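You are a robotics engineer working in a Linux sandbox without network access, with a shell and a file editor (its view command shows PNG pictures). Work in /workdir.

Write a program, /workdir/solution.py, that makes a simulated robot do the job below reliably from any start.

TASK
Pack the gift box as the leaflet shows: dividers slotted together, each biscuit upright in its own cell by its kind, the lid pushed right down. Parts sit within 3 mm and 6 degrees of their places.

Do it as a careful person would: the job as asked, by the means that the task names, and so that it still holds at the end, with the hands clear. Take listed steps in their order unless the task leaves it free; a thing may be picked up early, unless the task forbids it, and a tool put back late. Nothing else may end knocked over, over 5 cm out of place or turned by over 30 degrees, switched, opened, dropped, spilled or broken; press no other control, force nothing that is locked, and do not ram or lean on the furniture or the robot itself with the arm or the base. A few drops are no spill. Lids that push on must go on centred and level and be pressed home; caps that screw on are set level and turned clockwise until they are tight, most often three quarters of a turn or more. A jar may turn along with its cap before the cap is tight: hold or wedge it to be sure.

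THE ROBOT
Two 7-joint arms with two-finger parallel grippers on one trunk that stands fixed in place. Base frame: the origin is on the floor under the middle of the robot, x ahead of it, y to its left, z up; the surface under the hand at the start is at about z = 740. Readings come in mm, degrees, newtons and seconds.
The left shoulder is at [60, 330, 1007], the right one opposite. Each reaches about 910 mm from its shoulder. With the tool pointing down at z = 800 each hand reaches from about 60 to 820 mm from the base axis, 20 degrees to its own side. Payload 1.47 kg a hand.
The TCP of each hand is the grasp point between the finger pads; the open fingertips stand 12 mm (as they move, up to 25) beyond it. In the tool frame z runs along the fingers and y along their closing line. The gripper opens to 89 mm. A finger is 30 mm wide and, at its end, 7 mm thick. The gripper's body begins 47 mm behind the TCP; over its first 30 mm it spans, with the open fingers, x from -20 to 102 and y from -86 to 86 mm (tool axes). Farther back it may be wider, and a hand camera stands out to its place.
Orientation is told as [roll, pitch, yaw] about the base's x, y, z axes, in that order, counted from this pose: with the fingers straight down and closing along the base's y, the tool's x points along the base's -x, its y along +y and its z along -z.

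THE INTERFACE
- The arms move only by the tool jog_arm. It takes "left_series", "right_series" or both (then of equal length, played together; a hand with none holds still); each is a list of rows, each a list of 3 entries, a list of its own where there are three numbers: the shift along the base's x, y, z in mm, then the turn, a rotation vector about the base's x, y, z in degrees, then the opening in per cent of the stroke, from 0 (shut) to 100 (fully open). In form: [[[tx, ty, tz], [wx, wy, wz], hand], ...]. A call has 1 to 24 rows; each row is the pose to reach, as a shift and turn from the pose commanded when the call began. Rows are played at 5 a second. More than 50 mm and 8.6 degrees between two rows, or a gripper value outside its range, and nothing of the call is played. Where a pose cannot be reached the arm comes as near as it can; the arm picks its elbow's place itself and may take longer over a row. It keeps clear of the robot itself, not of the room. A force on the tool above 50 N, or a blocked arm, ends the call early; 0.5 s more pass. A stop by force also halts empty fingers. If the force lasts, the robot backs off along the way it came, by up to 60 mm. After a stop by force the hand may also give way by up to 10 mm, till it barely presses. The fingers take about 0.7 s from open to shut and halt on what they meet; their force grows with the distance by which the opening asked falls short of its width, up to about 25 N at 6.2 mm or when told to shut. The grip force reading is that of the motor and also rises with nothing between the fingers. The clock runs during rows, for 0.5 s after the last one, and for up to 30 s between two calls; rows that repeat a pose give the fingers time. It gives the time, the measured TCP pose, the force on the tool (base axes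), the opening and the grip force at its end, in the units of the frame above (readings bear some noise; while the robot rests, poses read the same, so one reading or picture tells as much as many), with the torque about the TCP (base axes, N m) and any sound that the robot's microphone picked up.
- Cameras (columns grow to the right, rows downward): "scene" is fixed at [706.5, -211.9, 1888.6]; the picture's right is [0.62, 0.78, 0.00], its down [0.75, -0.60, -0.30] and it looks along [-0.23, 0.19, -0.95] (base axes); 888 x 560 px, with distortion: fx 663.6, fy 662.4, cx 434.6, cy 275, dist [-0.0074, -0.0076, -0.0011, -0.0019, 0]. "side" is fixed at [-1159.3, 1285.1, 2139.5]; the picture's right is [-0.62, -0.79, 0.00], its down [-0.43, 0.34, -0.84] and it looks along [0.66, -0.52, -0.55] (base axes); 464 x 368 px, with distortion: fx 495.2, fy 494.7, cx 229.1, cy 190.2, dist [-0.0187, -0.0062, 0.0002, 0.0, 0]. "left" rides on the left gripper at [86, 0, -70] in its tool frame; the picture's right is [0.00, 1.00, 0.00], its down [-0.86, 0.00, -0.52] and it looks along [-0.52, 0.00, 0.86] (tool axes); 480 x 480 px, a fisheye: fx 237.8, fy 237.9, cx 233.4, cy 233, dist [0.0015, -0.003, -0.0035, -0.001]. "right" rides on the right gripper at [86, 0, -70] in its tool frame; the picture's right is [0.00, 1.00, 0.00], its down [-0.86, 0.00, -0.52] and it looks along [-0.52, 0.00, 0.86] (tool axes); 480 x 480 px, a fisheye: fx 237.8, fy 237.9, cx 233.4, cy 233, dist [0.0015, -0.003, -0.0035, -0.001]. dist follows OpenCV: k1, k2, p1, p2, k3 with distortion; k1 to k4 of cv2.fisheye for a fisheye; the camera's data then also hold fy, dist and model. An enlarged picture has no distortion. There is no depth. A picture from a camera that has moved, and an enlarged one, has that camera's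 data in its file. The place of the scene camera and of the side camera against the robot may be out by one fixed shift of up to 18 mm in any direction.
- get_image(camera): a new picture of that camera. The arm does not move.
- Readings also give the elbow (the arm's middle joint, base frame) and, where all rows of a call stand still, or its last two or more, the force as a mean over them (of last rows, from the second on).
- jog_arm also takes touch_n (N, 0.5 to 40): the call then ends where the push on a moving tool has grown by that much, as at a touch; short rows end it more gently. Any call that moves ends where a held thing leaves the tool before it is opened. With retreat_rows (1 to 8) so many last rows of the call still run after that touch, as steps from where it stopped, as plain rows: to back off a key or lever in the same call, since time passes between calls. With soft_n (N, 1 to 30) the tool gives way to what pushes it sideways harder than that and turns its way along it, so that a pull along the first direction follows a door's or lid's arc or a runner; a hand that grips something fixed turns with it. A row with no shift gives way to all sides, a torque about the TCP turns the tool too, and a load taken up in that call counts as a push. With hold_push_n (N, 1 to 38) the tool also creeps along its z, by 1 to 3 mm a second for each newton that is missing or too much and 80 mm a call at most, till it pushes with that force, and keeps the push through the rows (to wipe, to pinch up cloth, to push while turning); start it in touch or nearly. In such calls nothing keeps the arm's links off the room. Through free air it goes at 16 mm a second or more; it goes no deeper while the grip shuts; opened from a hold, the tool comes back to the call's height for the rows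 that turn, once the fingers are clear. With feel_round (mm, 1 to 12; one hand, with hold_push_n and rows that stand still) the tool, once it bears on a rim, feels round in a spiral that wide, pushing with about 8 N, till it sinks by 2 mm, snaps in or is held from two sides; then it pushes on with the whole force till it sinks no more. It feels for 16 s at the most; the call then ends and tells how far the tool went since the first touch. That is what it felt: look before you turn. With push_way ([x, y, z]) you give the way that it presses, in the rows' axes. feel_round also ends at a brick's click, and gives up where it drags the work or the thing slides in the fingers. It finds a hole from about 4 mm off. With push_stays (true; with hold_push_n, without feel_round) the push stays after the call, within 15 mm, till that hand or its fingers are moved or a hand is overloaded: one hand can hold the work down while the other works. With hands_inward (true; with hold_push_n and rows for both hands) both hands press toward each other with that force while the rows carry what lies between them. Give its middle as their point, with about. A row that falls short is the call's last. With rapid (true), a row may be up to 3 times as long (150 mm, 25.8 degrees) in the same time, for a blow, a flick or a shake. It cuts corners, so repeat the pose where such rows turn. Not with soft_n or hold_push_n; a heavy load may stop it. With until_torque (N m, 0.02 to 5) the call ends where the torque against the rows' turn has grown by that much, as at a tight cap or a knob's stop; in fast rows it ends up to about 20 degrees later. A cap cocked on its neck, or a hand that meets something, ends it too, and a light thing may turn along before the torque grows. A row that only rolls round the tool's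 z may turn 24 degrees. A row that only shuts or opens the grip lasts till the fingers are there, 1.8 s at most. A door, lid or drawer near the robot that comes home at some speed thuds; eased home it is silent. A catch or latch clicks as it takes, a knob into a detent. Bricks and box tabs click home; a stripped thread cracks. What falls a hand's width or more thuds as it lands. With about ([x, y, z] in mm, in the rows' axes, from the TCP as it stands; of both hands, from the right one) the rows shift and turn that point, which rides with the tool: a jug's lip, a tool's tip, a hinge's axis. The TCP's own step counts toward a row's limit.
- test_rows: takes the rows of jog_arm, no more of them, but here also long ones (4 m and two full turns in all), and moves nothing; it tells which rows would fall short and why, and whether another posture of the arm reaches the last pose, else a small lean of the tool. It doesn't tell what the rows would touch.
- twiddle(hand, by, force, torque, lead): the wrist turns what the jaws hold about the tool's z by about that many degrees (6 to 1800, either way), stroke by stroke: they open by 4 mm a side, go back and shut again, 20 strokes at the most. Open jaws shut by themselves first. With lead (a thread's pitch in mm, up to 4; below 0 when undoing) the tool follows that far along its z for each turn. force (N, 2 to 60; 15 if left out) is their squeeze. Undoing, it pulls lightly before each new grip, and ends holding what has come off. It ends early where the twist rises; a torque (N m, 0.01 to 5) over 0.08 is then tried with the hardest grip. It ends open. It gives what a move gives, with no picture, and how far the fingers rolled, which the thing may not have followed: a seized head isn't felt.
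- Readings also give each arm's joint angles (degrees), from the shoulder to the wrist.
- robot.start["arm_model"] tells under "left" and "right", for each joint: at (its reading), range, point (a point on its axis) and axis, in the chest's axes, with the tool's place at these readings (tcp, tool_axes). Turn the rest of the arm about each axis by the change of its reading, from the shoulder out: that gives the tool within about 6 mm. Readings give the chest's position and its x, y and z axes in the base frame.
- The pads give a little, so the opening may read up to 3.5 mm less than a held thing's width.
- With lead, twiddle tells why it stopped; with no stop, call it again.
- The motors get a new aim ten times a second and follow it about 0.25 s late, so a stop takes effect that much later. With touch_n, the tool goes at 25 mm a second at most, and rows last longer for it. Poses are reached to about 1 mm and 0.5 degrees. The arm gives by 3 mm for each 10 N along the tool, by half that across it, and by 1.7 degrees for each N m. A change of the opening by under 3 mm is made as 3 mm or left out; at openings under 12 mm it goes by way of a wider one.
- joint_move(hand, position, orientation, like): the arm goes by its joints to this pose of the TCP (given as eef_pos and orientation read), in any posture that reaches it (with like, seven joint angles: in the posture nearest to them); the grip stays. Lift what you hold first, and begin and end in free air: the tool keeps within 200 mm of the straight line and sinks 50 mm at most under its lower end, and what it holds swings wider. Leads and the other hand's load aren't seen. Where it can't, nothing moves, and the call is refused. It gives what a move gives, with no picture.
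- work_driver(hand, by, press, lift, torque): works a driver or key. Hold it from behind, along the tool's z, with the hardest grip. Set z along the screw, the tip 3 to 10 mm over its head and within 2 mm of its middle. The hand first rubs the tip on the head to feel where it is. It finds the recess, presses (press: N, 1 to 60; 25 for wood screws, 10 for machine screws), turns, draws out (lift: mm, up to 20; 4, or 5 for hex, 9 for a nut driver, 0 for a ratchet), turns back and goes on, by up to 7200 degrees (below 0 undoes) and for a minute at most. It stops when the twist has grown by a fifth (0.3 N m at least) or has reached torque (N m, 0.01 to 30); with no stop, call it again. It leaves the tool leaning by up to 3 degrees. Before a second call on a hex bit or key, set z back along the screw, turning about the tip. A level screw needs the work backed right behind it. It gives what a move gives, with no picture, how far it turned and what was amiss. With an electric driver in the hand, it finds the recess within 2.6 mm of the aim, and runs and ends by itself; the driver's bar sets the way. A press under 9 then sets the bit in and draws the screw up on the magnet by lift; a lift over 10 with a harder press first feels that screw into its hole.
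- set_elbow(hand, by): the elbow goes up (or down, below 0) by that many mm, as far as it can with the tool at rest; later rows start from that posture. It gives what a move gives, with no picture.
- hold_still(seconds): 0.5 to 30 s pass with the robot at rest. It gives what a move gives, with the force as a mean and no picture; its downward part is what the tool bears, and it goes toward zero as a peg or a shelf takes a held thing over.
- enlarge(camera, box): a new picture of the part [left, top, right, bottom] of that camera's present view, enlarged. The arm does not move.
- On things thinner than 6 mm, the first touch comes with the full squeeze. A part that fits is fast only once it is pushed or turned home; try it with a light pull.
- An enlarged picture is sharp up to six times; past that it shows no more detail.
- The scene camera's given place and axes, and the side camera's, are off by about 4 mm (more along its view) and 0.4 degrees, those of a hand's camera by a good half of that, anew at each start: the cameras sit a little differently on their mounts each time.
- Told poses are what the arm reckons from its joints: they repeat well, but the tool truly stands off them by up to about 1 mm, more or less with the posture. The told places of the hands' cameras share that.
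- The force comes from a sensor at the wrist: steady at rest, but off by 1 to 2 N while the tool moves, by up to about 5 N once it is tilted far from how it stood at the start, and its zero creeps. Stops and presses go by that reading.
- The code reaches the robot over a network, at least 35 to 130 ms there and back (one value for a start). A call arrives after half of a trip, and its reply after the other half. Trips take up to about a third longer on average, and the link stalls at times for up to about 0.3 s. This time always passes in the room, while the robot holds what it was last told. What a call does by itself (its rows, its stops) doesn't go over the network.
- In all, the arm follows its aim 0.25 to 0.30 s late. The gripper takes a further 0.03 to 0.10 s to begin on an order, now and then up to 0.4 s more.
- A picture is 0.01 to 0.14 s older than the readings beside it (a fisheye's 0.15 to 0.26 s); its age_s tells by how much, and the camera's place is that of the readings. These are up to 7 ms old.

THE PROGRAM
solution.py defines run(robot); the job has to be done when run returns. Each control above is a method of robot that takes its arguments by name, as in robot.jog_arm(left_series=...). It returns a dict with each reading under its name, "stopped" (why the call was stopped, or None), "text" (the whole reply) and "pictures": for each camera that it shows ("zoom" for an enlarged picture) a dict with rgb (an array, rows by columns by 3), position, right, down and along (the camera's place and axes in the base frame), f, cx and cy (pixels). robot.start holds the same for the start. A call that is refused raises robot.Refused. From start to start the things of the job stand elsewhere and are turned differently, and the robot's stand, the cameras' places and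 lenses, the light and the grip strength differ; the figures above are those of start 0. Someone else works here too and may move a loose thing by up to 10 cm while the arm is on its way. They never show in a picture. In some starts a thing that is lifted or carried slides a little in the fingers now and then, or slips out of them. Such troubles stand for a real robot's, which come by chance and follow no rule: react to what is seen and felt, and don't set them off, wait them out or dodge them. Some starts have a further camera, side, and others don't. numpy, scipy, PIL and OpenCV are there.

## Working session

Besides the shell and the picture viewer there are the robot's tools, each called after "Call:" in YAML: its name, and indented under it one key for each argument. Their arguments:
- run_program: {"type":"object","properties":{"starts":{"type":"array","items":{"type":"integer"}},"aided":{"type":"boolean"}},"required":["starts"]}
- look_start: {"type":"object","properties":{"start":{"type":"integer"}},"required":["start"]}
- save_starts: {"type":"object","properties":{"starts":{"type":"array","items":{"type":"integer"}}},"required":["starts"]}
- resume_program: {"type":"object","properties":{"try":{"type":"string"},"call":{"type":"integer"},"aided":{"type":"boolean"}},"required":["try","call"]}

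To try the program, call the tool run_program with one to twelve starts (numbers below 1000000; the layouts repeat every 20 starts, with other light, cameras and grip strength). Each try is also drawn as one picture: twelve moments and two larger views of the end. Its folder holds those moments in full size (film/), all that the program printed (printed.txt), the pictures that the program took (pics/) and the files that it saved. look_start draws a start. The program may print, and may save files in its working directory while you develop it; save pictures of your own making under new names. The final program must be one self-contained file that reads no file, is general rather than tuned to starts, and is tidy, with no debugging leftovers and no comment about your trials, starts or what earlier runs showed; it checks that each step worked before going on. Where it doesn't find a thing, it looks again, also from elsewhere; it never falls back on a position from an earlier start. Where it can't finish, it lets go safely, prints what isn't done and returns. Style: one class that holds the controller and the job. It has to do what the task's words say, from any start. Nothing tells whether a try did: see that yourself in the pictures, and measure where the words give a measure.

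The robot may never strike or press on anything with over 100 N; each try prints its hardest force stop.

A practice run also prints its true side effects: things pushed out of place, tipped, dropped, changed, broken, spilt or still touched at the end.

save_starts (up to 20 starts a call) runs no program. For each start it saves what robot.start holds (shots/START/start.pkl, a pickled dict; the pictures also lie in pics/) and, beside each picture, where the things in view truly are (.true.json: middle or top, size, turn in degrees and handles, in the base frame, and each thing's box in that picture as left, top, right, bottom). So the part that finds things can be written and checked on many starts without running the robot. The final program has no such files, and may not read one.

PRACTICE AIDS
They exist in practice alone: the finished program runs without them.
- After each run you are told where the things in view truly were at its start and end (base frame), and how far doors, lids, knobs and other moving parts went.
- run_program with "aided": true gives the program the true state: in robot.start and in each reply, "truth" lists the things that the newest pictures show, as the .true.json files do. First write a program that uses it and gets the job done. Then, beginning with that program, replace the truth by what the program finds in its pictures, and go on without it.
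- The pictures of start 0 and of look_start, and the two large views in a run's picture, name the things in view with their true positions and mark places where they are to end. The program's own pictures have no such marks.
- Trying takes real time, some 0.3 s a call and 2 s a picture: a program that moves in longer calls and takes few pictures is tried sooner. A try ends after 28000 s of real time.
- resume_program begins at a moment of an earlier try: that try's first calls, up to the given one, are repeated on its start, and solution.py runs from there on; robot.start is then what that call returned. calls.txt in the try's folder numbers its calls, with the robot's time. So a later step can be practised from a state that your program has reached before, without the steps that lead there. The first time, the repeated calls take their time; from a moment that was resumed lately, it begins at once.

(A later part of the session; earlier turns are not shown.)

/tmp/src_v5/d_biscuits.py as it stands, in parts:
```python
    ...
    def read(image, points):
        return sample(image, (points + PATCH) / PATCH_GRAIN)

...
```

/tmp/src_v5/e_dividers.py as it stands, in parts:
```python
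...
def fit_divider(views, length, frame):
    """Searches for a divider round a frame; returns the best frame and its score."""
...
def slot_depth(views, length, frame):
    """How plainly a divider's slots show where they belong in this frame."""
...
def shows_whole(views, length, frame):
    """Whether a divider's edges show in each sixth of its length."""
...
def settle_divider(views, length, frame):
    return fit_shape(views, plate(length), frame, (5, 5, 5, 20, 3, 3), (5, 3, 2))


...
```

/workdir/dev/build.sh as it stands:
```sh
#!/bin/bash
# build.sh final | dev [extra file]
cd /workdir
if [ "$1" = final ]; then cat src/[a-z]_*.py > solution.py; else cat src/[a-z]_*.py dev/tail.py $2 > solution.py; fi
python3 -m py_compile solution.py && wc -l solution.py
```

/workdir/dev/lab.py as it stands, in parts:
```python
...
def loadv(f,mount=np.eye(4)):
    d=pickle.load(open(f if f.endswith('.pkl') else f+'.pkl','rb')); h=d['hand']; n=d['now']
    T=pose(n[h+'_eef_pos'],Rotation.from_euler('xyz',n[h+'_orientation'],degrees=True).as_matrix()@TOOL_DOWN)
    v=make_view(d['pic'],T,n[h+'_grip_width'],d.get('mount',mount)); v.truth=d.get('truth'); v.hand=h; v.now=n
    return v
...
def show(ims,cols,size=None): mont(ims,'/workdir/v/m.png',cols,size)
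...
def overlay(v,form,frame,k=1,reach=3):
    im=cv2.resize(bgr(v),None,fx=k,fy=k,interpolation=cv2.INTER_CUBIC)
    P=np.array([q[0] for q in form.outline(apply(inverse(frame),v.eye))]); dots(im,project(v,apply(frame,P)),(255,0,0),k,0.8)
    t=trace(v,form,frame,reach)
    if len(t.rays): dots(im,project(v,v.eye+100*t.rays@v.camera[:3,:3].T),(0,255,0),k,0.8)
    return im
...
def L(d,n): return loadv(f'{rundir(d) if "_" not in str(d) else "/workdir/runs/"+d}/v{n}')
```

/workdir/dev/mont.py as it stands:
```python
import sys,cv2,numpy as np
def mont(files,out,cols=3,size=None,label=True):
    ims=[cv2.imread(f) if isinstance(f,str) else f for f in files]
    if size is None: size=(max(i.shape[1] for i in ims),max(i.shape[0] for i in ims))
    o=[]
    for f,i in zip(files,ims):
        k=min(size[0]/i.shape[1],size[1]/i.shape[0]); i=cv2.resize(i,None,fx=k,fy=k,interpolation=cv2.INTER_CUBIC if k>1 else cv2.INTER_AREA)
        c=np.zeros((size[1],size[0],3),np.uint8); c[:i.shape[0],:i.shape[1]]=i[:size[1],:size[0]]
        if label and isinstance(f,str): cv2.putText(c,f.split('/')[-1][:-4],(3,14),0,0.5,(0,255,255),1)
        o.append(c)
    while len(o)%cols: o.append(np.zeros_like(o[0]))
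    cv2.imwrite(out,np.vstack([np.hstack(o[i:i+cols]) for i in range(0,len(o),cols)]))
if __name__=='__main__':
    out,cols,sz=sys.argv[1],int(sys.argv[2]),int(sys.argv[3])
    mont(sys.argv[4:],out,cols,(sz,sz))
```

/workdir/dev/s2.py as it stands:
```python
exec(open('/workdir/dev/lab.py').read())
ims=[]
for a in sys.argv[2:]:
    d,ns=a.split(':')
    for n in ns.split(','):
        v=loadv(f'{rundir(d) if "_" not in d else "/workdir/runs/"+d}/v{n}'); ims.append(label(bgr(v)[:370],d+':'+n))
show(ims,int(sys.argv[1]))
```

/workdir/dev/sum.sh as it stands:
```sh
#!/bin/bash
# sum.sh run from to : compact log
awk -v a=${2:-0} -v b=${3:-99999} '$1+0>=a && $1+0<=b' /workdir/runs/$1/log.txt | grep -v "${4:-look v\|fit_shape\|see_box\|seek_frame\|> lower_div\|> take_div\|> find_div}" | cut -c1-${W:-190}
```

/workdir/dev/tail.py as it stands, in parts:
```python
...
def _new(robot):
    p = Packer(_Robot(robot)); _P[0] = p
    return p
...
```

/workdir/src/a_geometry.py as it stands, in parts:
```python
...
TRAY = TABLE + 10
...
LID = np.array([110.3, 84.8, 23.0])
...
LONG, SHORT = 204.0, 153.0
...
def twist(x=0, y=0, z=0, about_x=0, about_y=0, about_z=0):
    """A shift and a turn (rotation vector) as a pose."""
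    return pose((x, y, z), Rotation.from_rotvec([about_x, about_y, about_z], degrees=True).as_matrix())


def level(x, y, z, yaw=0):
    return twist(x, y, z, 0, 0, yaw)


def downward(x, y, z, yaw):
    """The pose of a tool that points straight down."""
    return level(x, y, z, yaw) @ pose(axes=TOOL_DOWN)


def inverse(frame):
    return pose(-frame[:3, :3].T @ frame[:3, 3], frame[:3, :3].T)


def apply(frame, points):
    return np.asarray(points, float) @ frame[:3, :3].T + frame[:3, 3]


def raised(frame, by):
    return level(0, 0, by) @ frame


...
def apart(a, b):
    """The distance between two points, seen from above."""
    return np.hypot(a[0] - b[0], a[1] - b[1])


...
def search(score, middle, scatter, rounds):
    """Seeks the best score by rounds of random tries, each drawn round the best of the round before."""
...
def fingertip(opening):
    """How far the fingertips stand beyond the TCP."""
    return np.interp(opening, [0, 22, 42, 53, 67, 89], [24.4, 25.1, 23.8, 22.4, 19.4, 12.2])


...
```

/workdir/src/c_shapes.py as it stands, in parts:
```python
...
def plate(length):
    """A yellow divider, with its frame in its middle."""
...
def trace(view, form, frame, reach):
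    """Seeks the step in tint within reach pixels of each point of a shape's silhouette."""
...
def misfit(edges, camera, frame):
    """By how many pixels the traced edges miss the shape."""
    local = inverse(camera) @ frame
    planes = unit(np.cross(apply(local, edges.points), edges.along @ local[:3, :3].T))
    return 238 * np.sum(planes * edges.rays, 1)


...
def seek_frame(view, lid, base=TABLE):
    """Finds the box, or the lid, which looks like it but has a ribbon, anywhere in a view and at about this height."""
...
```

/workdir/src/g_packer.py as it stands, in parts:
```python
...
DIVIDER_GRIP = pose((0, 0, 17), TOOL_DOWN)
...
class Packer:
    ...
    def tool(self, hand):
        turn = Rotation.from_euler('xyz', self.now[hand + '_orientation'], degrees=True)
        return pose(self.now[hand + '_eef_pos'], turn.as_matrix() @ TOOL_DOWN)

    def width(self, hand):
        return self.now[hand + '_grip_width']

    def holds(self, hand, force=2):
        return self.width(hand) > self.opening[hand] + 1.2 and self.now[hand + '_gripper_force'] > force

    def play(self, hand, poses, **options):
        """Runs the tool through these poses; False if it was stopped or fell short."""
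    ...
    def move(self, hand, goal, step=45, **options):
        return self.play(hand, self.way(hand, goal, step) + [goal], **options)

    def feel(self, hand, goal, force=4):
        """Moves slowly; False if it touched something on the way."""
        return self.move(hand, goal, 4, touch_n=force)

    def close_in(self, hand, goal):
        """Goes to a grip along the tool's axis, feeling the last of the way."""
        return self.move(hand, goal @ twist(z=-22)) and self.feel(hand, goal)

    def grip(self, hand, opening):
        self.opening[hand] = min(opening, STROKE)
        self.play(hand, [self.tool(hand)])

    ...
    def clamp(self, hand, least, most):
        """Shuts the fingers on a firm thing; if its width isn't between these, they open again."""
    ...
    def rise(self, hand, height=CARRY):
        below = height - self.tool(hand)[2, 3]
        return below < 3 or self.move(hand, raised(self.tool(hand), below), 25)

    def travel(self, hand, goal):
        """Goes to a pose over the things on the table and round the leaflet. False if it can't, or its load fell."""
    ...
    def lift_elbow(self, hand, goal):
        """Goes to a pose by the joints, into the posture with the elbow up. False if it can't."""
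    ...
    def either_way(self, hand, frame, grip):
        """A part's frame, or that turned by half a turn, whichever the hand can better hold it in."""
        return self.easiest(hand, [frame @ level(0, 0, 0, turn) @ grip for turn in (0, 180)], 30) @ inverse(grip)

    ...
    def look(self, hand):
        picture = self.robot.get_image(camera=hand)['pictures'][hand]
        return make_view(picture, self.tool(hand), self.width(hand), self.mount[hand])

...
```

View /workdir/v/m.png

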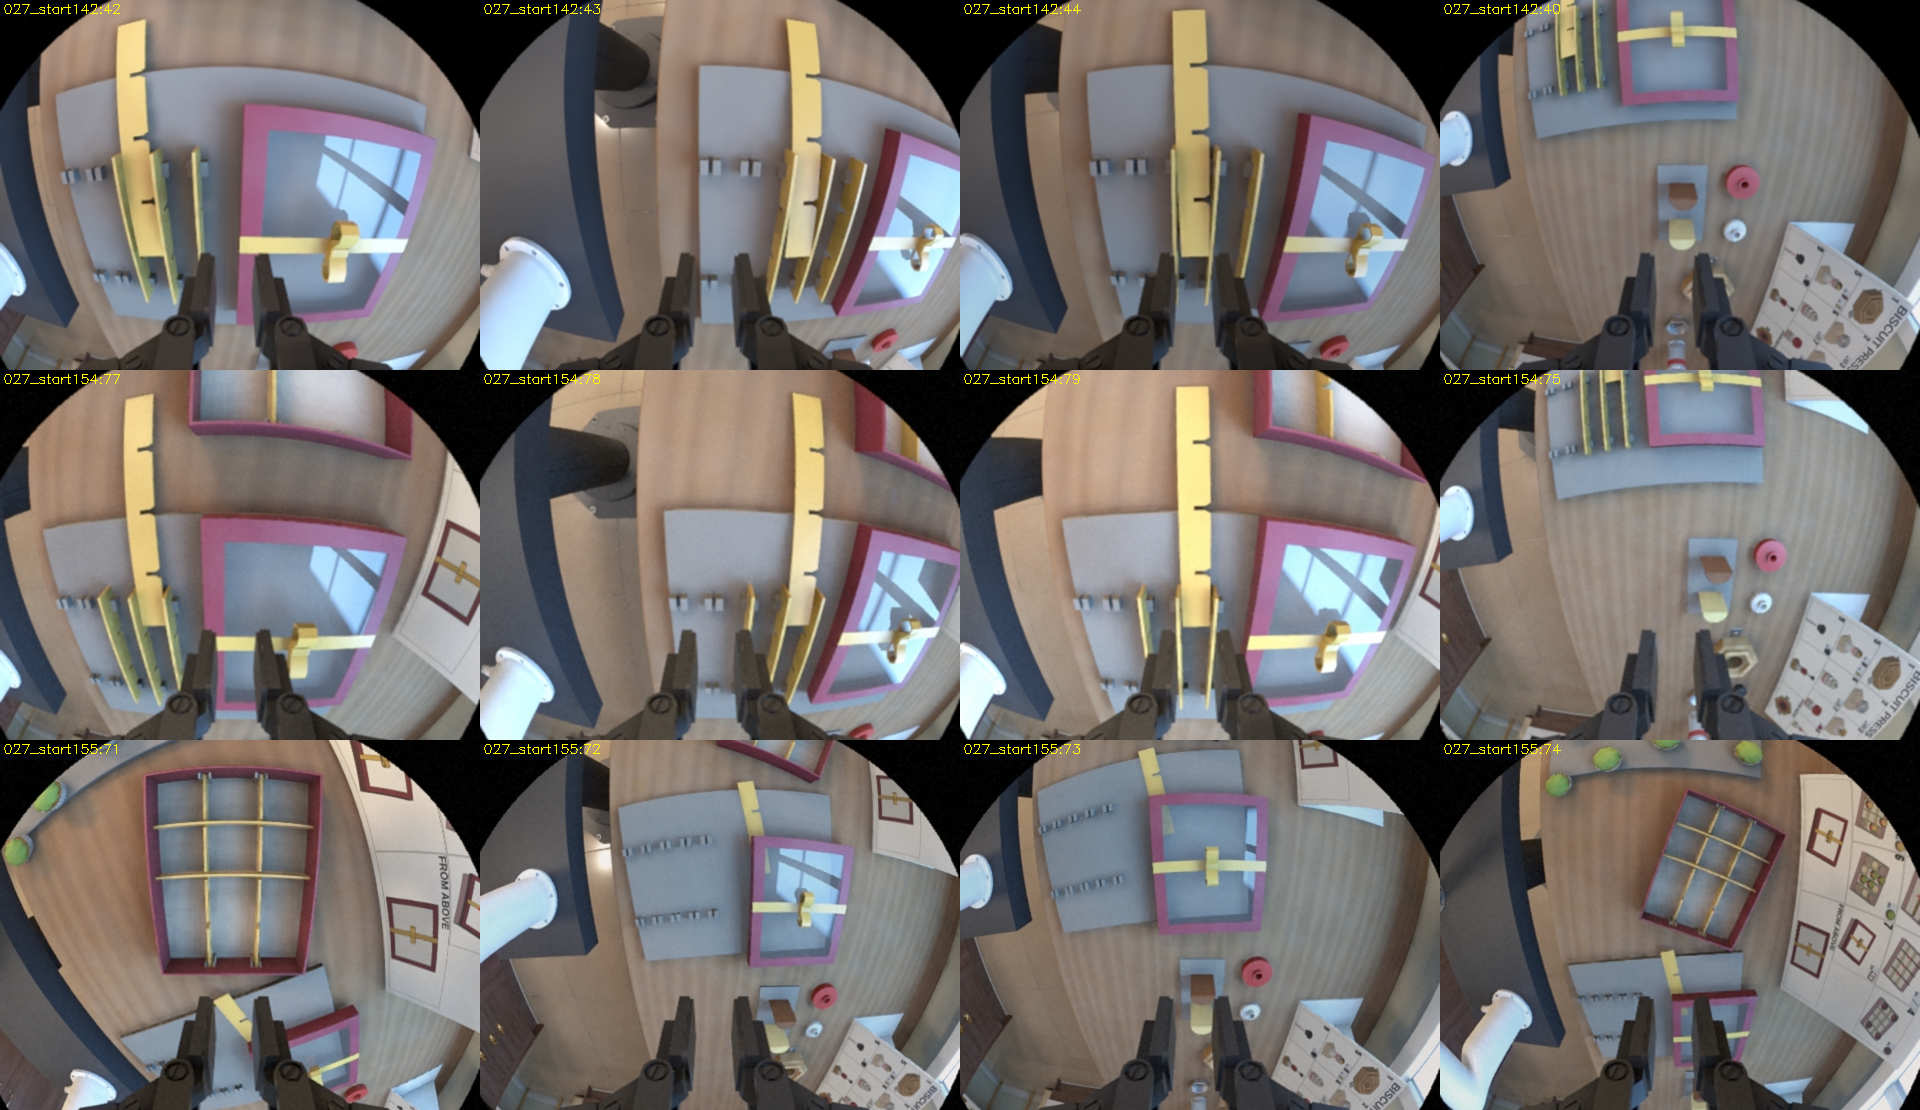

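```bash
cd /workdir && cat > /tmp/t.py <<'E'
exec(open('/workdir/dev/lab.py').read())
ims=[]
for r,ns,rough in (('027_start142',(42,43,44),level(372.7,-144.2,762,-85.5)),('027_start154',(77,78,79),level(440.7,-66.8,762,-85.5))):
    views=[L(r,n) for n in ns]; length=LONG
    print([ (t['centre'],t['yaw'],t['tilt']) for t in views[2].truth if t['name']=='long divider'])
    fits = [fit_divider(views, length, rough @ twist(about_x=roll)) for roll in range(0, 180, 45)]
    fits.sort(key=lambda fit: -fit[1])
    for f,s in fits:
        g=settle_divider(views,length,f)
        print(round(s,2),f[:3,3].round(1),f[:3,0].round(2),f[:3,2].round(2),None if g is None else (g[:3,3].round(1),shows_whole(views,length,g),slot_depth(views,length,g).round(2),slot_depth(views,length,g@twist(about_x=180)).round(2)))
    f=fits[0][0]; g=settle_divider(views,length,f); f=f if g is None else g
    traces = [trace(view, plate(length), f, 2) for view in views]
    fitting = [t.points[np.abs(misfit(t, v.camera, f)) < 1.2] for t, v in zip(traces, views)]
    print([np.histogram(np.vstack(points)[:, 0], 6, (-length / 2, length / 2))[0] for points in (fitting, [t.seen for t in traces])])
    ims+=[overlay(v,plate(length),f,2,2)[:720,120:760] for v in views]
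show(ims,3)
E
python3 /tmp/t.py
```

```text
[([474.0, 66.0, 756.0], -2.0, 0), ([370.0, -143.0, 758.0], -83.0, 90)]
0.68 [ 367.8 -143.3  758.1] [ 0.06 -0.99  0.12] [-0.99 -0.05  0.11] (array([ 367.2, -140.5,  758.3]), np.False_, np.float64(0.08), np.float64(0.87))
0.67 [ 367.7 -143.4  757.2] [ 0.06 -0.99  0.12] [ 1.    0.06 -0.01] (array([ 367.2, -140.3,  758.3]), np.False_, np.float64(0.75), np.float64(0.08))
0.67 [ 367.6 -143.7  757.7] [ 0.06 -0.99  0.12] [-1.   -0.05  0.07] (array([ 367.2, -140.4,  758.2]), np.False_, np.float64(0.07), np.float64(0.79))
0.62 [ 368.1 -145.7  757.2] [ 0.09 -0.99  0.07] [-0.89 -0.11 -0.44] (array([ 370.2, -140.8,  757.2]), np.False_, np.float64(0.05), np.float64(0.98))
[array([81, 41,  2, 13, 12, 33]), array([85, 66, 66, 72, 66, 84])]
[([440.0, -66.0, 753.0], -85.0, 90), ([529.0, 106.0, 756.0], -86.0, 0)]
0.76 [439.4 -66.5 752.5] [ 0.08 -0.99  0.1 ] [-1.   -0.08 -0.03] (array([440.3, -65.6, 752.2]), np.False_, np.float64(0.04), np.float64(1.77))
0.75 [439.4 -67.8 753. ] [ 0.08 -0.99  0.08] [-0.97 -0.1  -0.21] (array([440.3, -65.6, 752.3]), np.False_, np.float64(0.04), np.float64(1.77))
0.75 [439.2 -65.5 752.7] [ 0.08 -0.99  0.11] [-0.99 -0.07  0.1 ] (array([440.3, -65.5, 752.2]), np.False_, np.float64(0.04), np.float64(1.77))
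0.74 [439.6 -68.  752.4] [ 0.09 -0.99  0.07] [0.94 0.11 0.33] (array([440.3, -65.6, 752.2]), np.False_, np.float64(1.8), np.float64(0.04))
[array([85, 61, 63, 68, 46, 13]), array([85, 66, 66, 72, 66, 85])]
```

View /workdir/v/m.png

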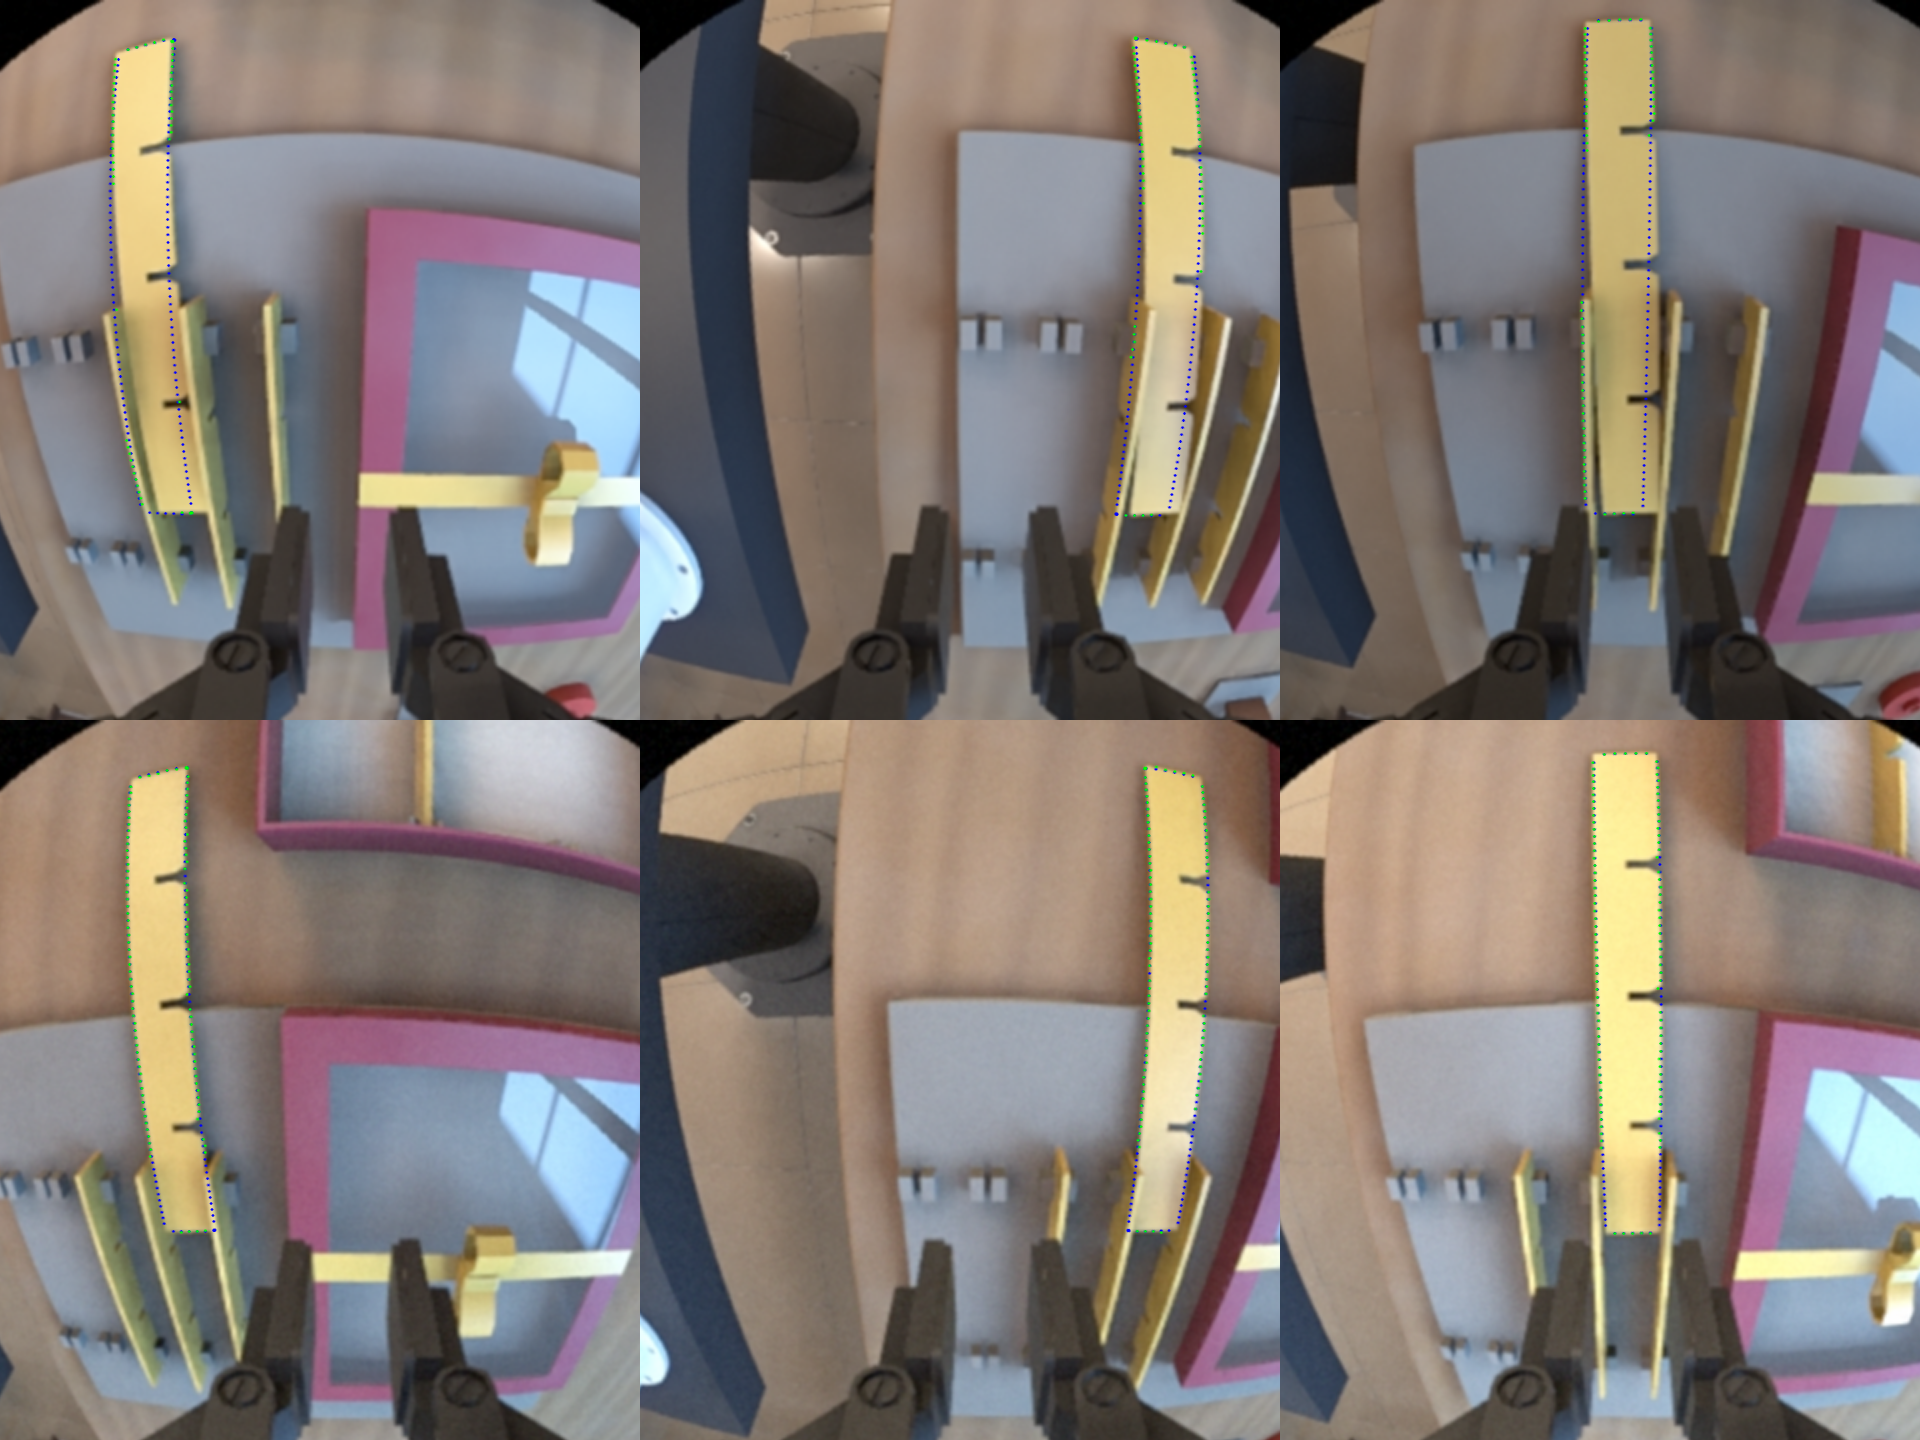

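```bash
cd /workdir && W=170 dev/sum.sh 027_start155 300 402 "fit_shape\|see_box\|seek_\|> reach\|> scoop\|stray\|> fetch\|find_div"; python3 dev/s2.py 4 027_start155:55,57,64,70 027_start153:30,31,40,41
```

```text
 302.0   call 186 right [554.6, 24.9, 771.8] [0.0, 0.0, -19.7] F [-1.4, -0.4, 4.1] M [-0.11, -0.21, -0.03] w 2.3 
 303.0 < lower_divider = True
 304.4 > check_divider right 153.00 T(51.0 0.0 16.0|-90.0 t0.0)
 307.1   look v52 call 190 right T(608.8 89.9 837.9|-19.7 t0.0) w 16.0 J3 14
 307.1 < check_divider = True
 307.1 < insert_divider = True
 311.6   look v53 call 193 right T(419.4 -356.2 1060.2|-90.1 t0.4) w 16.0 J3 -4
 316.2   look v54 call 195 right T(540.3 -416.3 1058.6|-90.0 t0.1) w 16.0 J3 -8
 320.8   look v55 call 197 right T(522.9 -284.3 864.0|-70.6 t0.1) w 19.9 J3 -0
 322.5   look v56 call 199 right T(381.9 -335.1 864.5|-70.6 t0.1) w 19.9 J3 -4
 323.7   look v57 call 201 right T(453.0 -308.9 864.1|-70.6 t0.3) w 19.9 J3 -2
 323.7   size_up_divider [v55 v56 v57] 153.00 T(432.3 -253.1 762.0|-70.5 t0.0) = T(433.4 -254.2 751.0|110.3 t90.0)
 327.0   call 204 right [415.0, -203.0, 774.9] [0.0, 0.2, -69.6] F [-0.5, 0.3, 0.4] M [-0.04, -0.06, 0.0] w 31.9 stopped in row 7 (right hand): the force on the tool chan
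 329.9 < reach_divider = True
 332.3 < scoop_divider = None
 332.3 < fetch_divider = [right None]
 335.9   look v58 call 210 right T(588.9 -41.7 929.9|-19.8 t0.2) w 19.9 J3 14
 341.6   look v59 call 212 right T(419.9 -356.3 1060.4|-90.0 t0.1) w 19.9 J3 -2
 346.1   look v60 call 214 right T(541.1 -415.8 1059.1|-90.0 t0.1) w 19.9 J3 -6
 351.4   look v61 call 216 right T(479.5 -65.1 1060.8|-90.0 t0.0) w 19.9 J3 16
 356.5   look v62 call 218 right T(536.6 -277.7 863.4|-73.5 t0.4) w 19.9 J3 4
 358.2   look v63 call 220 right T(393.3 -318.8 864.2|-73.5 t0.1) w 19.9 J3 2
 359.5   look v64 call 222 right T(465.2 -297.5 863.9|-73.4 t0.3) w 19.9 J3 3
 359.5   size_up_divider [v62 v63 v64] 153.00 T(448.2 -240.4 762.0|-73.5 t0.0) = T(448.9 -249.1 750.7|-72.4 t88.7)
 362.7   call 225 right [433.0, -197.1, 775.0] [-0.1, 0.3, -72.0] F [-0.3, 0.2, -0.1] M [-0.03, -0.05, 0.01] w 31.9 stopped in row 7 (right hand): the force on the tool c
 365.6 < reach_divider = True
 367.8 < scoop_divider = None
 367.8 < fetch_divider = [right None]
 371.4   look v65 call 231 right T(588.7 -41.0 930.2|-20.0 t0.4) w 19.9 J3 18
 377.2   look v66 call 233 right T(419.6 -356.3 1060.1|-90.1 t0.3) w 19.9 J3 1
 381.9   look v67 call 235 right T(539.8 -415.8 1059.5|-89.7 t0.3) w 19.9 J3 -3
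 387.1   look v68 call 237 right T(542.2 -291.8 864.3|-79.5 t0.4) w 19.9 J3 4
 388.8   look v69 call 239 right T(394.3 -319.3 863.5|-79.5 t0.3) w 19.9 J3 3
 390.1   look v70 call 241 right T(468.1 -305.3 864.4|-79.5 t0.1) w 19.9 J3 4
 390.1   size_up_divider [v68 v69 v70] 153.00 T(457.2 -246.5 762.0|-79.5 t0.0) = T(459.7 -245.9 751.1|103.0 t89.5)
 393.5   call 244 right [452.9, -215.2, 775.1] [0.1, -0.1, -76.9] F [-0.4, 0.3, 0.3] M [-0.04, -0.03, 0.01] w 31.9 stopped in row 7 (right hand): the force on the tool ch
 396.4 < reach_divider = True
 396.4   call 246 right [452.8, -215.0, 777.0] [0.1, -0.1, -77.0] F [-0.2, 0.1, 0.6] M [-0.01, -0.06, 0.01] w 0.0 stopped in row 1 (right hand): the held thing left the t
 399.0 < scoop_divider = None
 399.0 < fetch_divider = [right None]
 402.0   look v71 call 250 right T(517.9 -74.9 929.6|-109.7 t0.1) w 19.9 J3 15
```

```bash
cd /workdir && W=150 dev/sum.sh 027_start153 200 460 "look v\|fit_shape\|see_box\|seek_\|> reach\|> scoop\|stray\|> fetch\|find_div\|> take\|lower_d\|check_d\|< fetch"
```

```text
 204.4   size_up_divider [v39 v40 v41] 153.00 T(377.1 -264.5 762.0|-90.0 t0.0) = T(377.9 -263.0 761.1|-91.3 t0.9)
 207.5   call 128 right [378.9, -263.0, 791.6] [-1.0, 0.0, -91.5] F [0.0, -0.2, 0.5] M [0.0, 0.04, -0.02] w 20.1 stopped in row 4 (right hand): the fo
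 213.3   call 133 right [376.7, -313.3, 791.7] [-0.8, -0.3, -91.1] F [-0.1, -0.4, 1.0] M [-0.03, 0.01, -0.03] w 20.1 stopped in row 4 (right hand): th
 219.4   call 138 right [380.3, -212.3, 791.6] [-0.8, -0.1, -91.6] F [-0.3, -0.4, 0.7] M [0.04, -0.03, -0.01] w 20.1 stopped in row 4 (right hand): th
 221.8 < reach_divider = False
 221.8 < take_divider = None
 237.9   size_up_divider [v44 v45 v46] 153.00 T(344.8 -263.4 762.0|-91.5 t0.0) = T(346.8 -262.2 760.8|-91.3 t0.5)
 241.0   call 153 right [347.4, -262.1, 778.2] [-0.2, -0.1, -91.5] F [-0.3, -0.1, 0.5] M [0.0, -0.05, -0.01] w 20.1 
 243.0 < reach_divider = True
 245.6 < take_divider = T(-0.1 0.0 17.4|0.0 t0.0)
 245.6 > insert_divider right 153.00 T(-0.1 0.0 17.4|0.0 t0.0) T(0.0 0.0 16.0|90.0 t0.0)
 248.0   call 158 right [427.1, 51.4, 773.0] [0.0, 0.4, -101.6] F [0.0, -0.6, 0.7] M [-0.08, 0.02, -0.01] w 2.3 stopped in row 18 (right hand): the fo
 252.5   call 159 right [427.1, 51.8, 772.6] [0.1, 0.0, -101.7] F [0.0, 0.0, 0.0] M [-0.01, 0.0, -0.01] w 2.3 stopped in row 2 (right hand): the force
 257.2 < insert_divider = True
 269.5   size_up_divider [v50 v51 v52] 153.00 T(375.5 -265.2 762.0|-91.5 t0.0) = T(377.9 -262.9 761.5|-91.3 t0.4)
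 272.7   call 175 right [379.1, -262.4, 791.3] [-0.1, -0.1, -91.4] F [-0.3, -0.3, 0.9] M [0.01, 0.02, -0.01] w 20.1 stopped in row 5 (right hand): the
 278.6   call 180 right [377.4, -313.4, 791.3] [-0.1, -0.2, -91.4] F [-0.8, -0.3, 1.1] M [-0.02, -0.08, -0.01] w 20.1 stopped in row 5 (right hand): t
 284.6   call 185 right [380.5, -211.5, 791.6] [-0.3, -0.3, -91.1] F [-0.2, -0.2, 0.3] M [0.03, -0.02, -0.01] w 20.1 stopped in row 5 (right hand): th
 287.1 < reach_divider = False
 287.1 < take_divider = None
 302.8   size_up_divider [v55 v56 v57] 153.00 T(315.1 -262.4 762.0|-90.0 t0.0) = T(315.4 -261.6 762.0|-91.3 t0.3)
 306.0   call 200 right [315.8, -261.8, 779.3] [-0.2, 0.1, -91.2] F [0.0, -0.4, -0.2] M [0.04, 0.0, -0.01] w 20.1 
 308.0 < reach_divider = True
 309.0 DROP right 0.3 [315.9, -262.0, 842.3]
 311.2 < take_divider = None
 331.0   size_up_divider [v61 v62 v63] 153.00 T(376.9 -264.5 762.0|-90.0 t0.0) = T(377.5 -262.8 761.6|-91.2 t0.5)
 334.1   call 217 right [378.0, -262.8, 791.2] [0.2, -0.4, -91.3] F [-0.4, 0.1, 0.3] M [-0.01, -0.08, -0.01] w 20.1 stopped in row 5 (right hand): the
 340.0   call 222 right [376.5, -313.6, 791.1] [0.2, -0.4, -91.3] F [0.1, -0.5, 1.0] M [0.01, -0.04, -0.03] w 20.1 stopped in row 5 (right hand): the 
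 346.1   call 227 right [378.3, -212.4, 791.0] [0.3, -0.5, -91.3] F [-0.5, -0.1, 0.9] M [-0.02, -0.01, -0.02] w 20.1 stopped in row 4 (right hand): th
 348.5 < reach_divider = False
 348.5 < take_divider = None
 369.2   size_up_divider [v67 v68 v69] 153.00 T(314.7 -262.6 762.0|-90.0 t0.0) = T(315.7 -261.8 761.4|-91.3 t0.3)
 372.3   call 244 right [315.4, -261.0, 778.7] [0.0, -0.1, -91.3] F [-0.1, 0.0, -0.5] M [-0.01, -0.01, -0.01] w 20.1 
 374.3 < reach_divider = True
 376.9 < take_divider = T(-0.8 0.0 17.3|0.0 t0.0)
 376.9 > insert_divider right 153.00 T(-0.8 0.0 17.3|0.0 t0.0) T(51.0 0.0 16.0|90.0 t0.0)
 379.3   call 249 right [377.9, 62.7, 772.8] [0.0, -0.1, -101.3] F [0.2, -0.3, 0.4] M [0.06, 0.0, -0.03] w 2.3 stopped in row 18 (right hand): the for
 383.8   call 250 right [378.1, 63.2, 772.8] [0.0, -0.1, -101.3] F [0.1, -0.1, 0.4] M [0.05, 0.0, -0.03] w 2.3 stopped in row 2 (right hand): the forc
 388.5 < insert_divider = True
 400.1   size_up_divider [v73 v74 v75] 153.00 T(376.9 -263.1 762.0|-90.0 t0.0) = T(377.5 -262.9 761.5|-91.2 t0.8)
 403.3   call 266 right [377.2, -263.2, 791.0] [0.5, -0.4, -91.3] F [-0.3, 0.1, 0.5] M [0.05, -0.01, -0.01] w 20.1 stopped in row 4 (right hand): the 
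 409.1   call 271 right [377.3, -313.9, 790.8] [0.8, -0.2, -91.4] F [0.0, -0.3, 0.2] M [0.01, -0.01, -0.02] w 20.1 stopped in row 5 (right hand): the 
 415.2   call 276 right [378.3, -212.2, 790.9] [0.6, -0.4, -91.0] F [-0.4, 0.1, 1.3] M [-0.06, 0.02, -0.01] w 20.1 stopped in row 5 (right hand): the 
 417.7 < reach_divider = False
 417.7 < take_divider = None
 438.9   size_up_divider [v79 v80 v81] 153.00 T(376.2 -264.4 762.0|-90.0 t0.0) = T(377.1 -262.8 761.6|-91.2 t0.9)
 442.2   call 293 right [377.5, -262.9, 791.9] [-0.8, -0.3, -91.5] F [0.4, -0.3, 0.2] M [0.04, 0.02, -0.02] w 20.1 stopped in row 5 (right hand): the 
 448.0   call 298 right [376.9, -313.7, 791.5] [-0.5, -0.7, -91.5] F [-0.5, -0.2, 0.6] M [0.03, -0.04, -0.01] w 20.1 stopped in row 4 (right hand): th
 454.1   call 303 right [378.3, -212.1, 791.7] [-0.8, -0.3, -91.1] F [-0.1, 0.1, 0.6] M [0.02, 0.0, -0.02] w 20.1 stopped in row 4 (right hand): the f
 456.5 < reach_divider = False
 456.5 < take_divider = None
```

View /workdir/v/m.png

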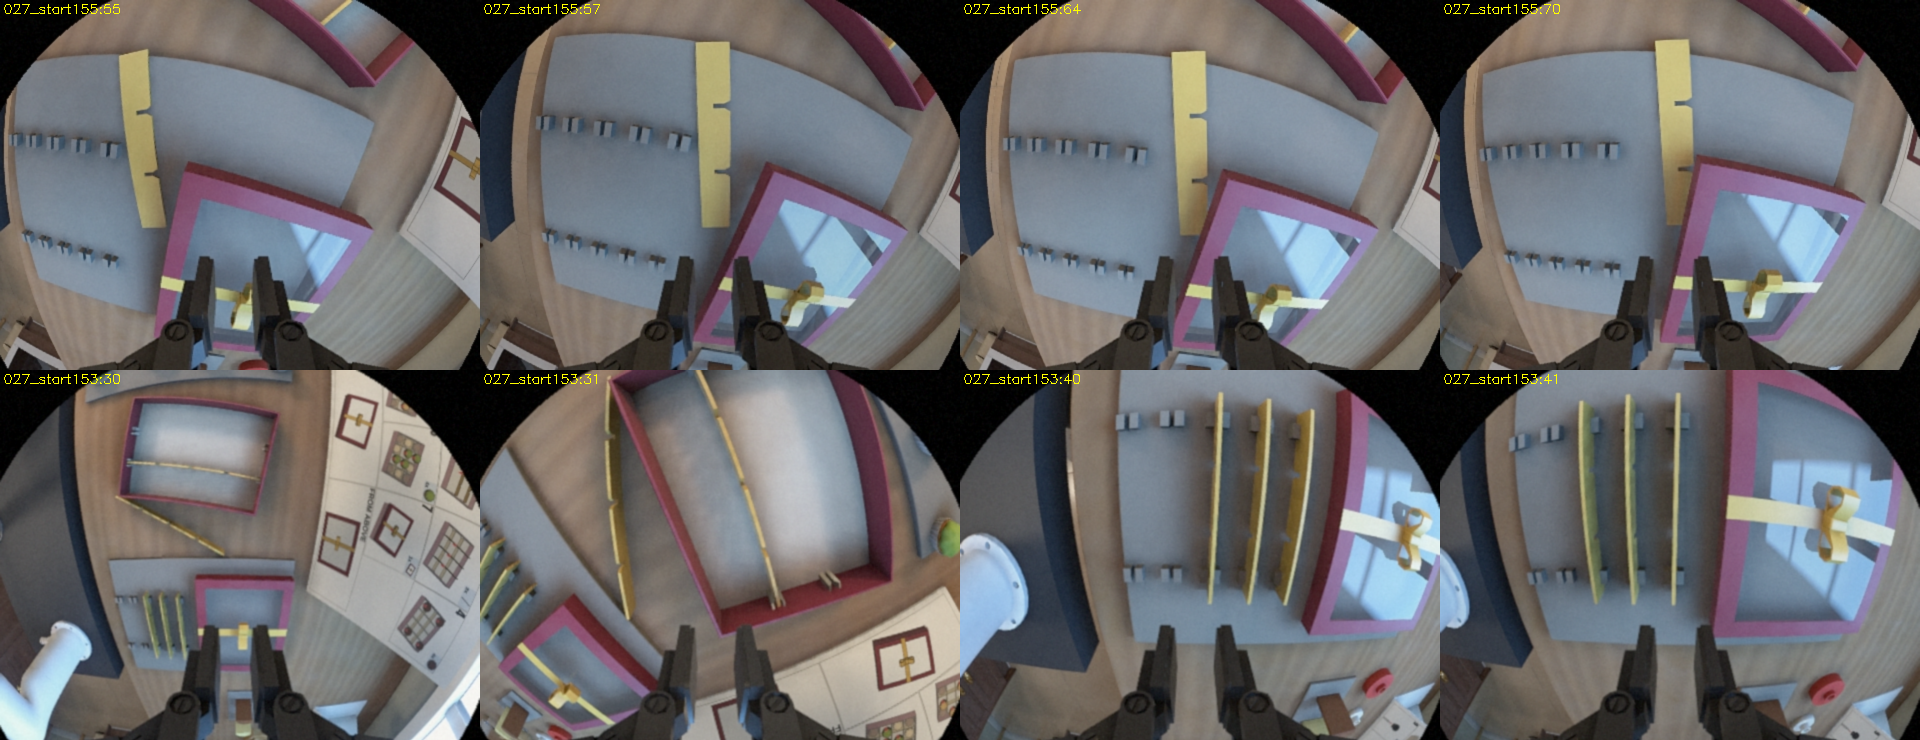

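```bash
cd /workdir && cat > /tmp/t.py <<'E'
exec(open('/workdir/dev/lab.py').read())
import re,collections
G=collections.defaultdict(list)
for r in sorted(glob.glob('runs/02[2347]_*')):
    for l in open(r+'/log.txt'):
        m=re.search(r'seek_frame v(\d+) True 750.00 = T\(([-\d.]+) ([-\d.]+) ([-\d.]+)\|([-\d.]+)',l)
        if m:
            v=loadv(f'{r}/v{m[1]}'); lid=seek_frame(v,True,TRAY)
            D=[t for t in v.truth or [] if 'divider' in t['name']]
            if D and lid is not None: G[int(r.split('start')[1])%20].append(round(min(abs(apply(inverse(lid),t['centre'])[1]) for t in D)-LID[1],1))
            break
for k in sorted(G): print(k,G[k])
E
python3 /tmp/t.py
cat > /tmp/extra.py <<'E'
def run(robot):
    p = _new(robot); h='right'
    p.lift_elbow('right', downward(400,-350,1020,-90)); p.lift_elbow('left', downward(400,350,1020,90))
    def truth():
        p.look(h); return [t for t in p.robot.pic['truth'] if t['name']=='short divider']
    p.travel(h, downward(400,-330,1000,-90))
    D=truth(); t=sorted(D,key=lambda t:t['centre'][0])[1]; k=D.index(t)
    f=p.either_way(h, level(*t['centre'],t['yaw']), DIVIDER_GRIP); g=f@DIVIDER_GRIP
    p.opening[h]=13; p.travel(h,raised(g,45)); p.close_in(h,g); p.clamp(h,1,3.7); p.rise(h)
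    first=min([t for t in p.robot.pic['truth'] if 'divider' in t['name']],key=lambda t:t['centre'][0])
    box=[t for t in robot.start['truth'] if t['name']=='gift box'][0]
    spot=np.array([max(first['centre'][0]+90,400), first['centre'][1]+108, 800])
    goal=downward(*spot,0)@twist(about_x=35)
    p.travel(h,raised(goal,30)); p.feel(h,raised(goal,-40),2); p.move(h,raised(p.tool(h),3)); p.grip(h,45); p.rise(h)
    rnd=np.random.default_rng(int(box['centre'][0]))
    for trial in range(15):
        var='ABCDE'[trial%5]
        p.opening[h]=32
        p.travel(h,downward(spot[0],spot[1]-60,900,-90))
        t=min(truth(),key=lambda t:apart(t['centre'],spot))
        if abs(t['tilt']-90)>15: print('not flat',t['centre'],t['tilt']); break
        f=p.either_way(h, level(*t['centre'],t['yaw'])@level(54*(1 if trial%2 else -1),rnd.normal()*1.0,0), downward(0,0,0,0))
        g=f@downward(0,0,fingertip(32)-4.3,0)
        p.travel(h,raised(g,45)); free=p.close_in(h,g); z=p.tool(h)[2,3]
        if var=='A': p.move(h,raised(p.tool(h),0.7))
        if var=='C': p.move(h,raised(p.tool(h),-1))
        if var in 'DE': p.play(h,[p.tool(h)]*3,hold_push_n=3)
        z1=p.tool(h)[2,3]; F=p.now[h+'_force'][2]
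        if var=='E': p.grip(h,26); p.grip(h,21)
        p.grip(h,0); w=p.width(h); F2=p.now[h+'_force'][2]; ok=False
        if w>15:
            a=p.tool(h); p.move(h,raised(a,30),25); ok=p.holds(h); p.feel(h,raised(a,-1),3)
        print(var,int(ok),'z',t['centre'][2],round(z,1),round(z1,1),'F',F,F2,'w',w,'free' if free else '',file=open('sc.txt','a'))
        p.grip(h,32); p.rise(h)
        spot=np.array(t['centre'])
E
dev/build.sh dev /tmp/extra.py
```

```text
0 [np.float64(33.8), np.float64(35.9)]
1 [np.float64(36.1), np.float64(37.1)]
2 [np.float64(36.0), np.float64(35.6), np.float64(36.5)]
3 [np.float64(34.9), np.float64(35.1)]
4 [np.float64(36.7), np.float64(37.5)]
5 [np.float64(35.5), np.float64(34.8)]
6 [np.float64(35.8), np.float64(34.6)]
7 [np.float64(35.6), np.float64(36.2)]
8 [np.float64(35.2), np.float64(34.0)]
9 [np.float64(36.3), np.float64(34.1)]
10 [np.float64(34.1), np.float64(34.9), np.float64(35.3)]
11 [np.float64(35.2), np.float64(35.8)]
12 [np.float64(33.9), np.float64(35.9)]
13 [np.float64(32.7)]
14 [np.float64(33.8)]
15 [np.float64(64.8), np.float64(64.1)]
16 [np.float64(-82.4)]
17 [np.float64(34.7)]
18 [np.float64(45.1)]
19 [np.float64(34.8)]
1582 solution.py
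```

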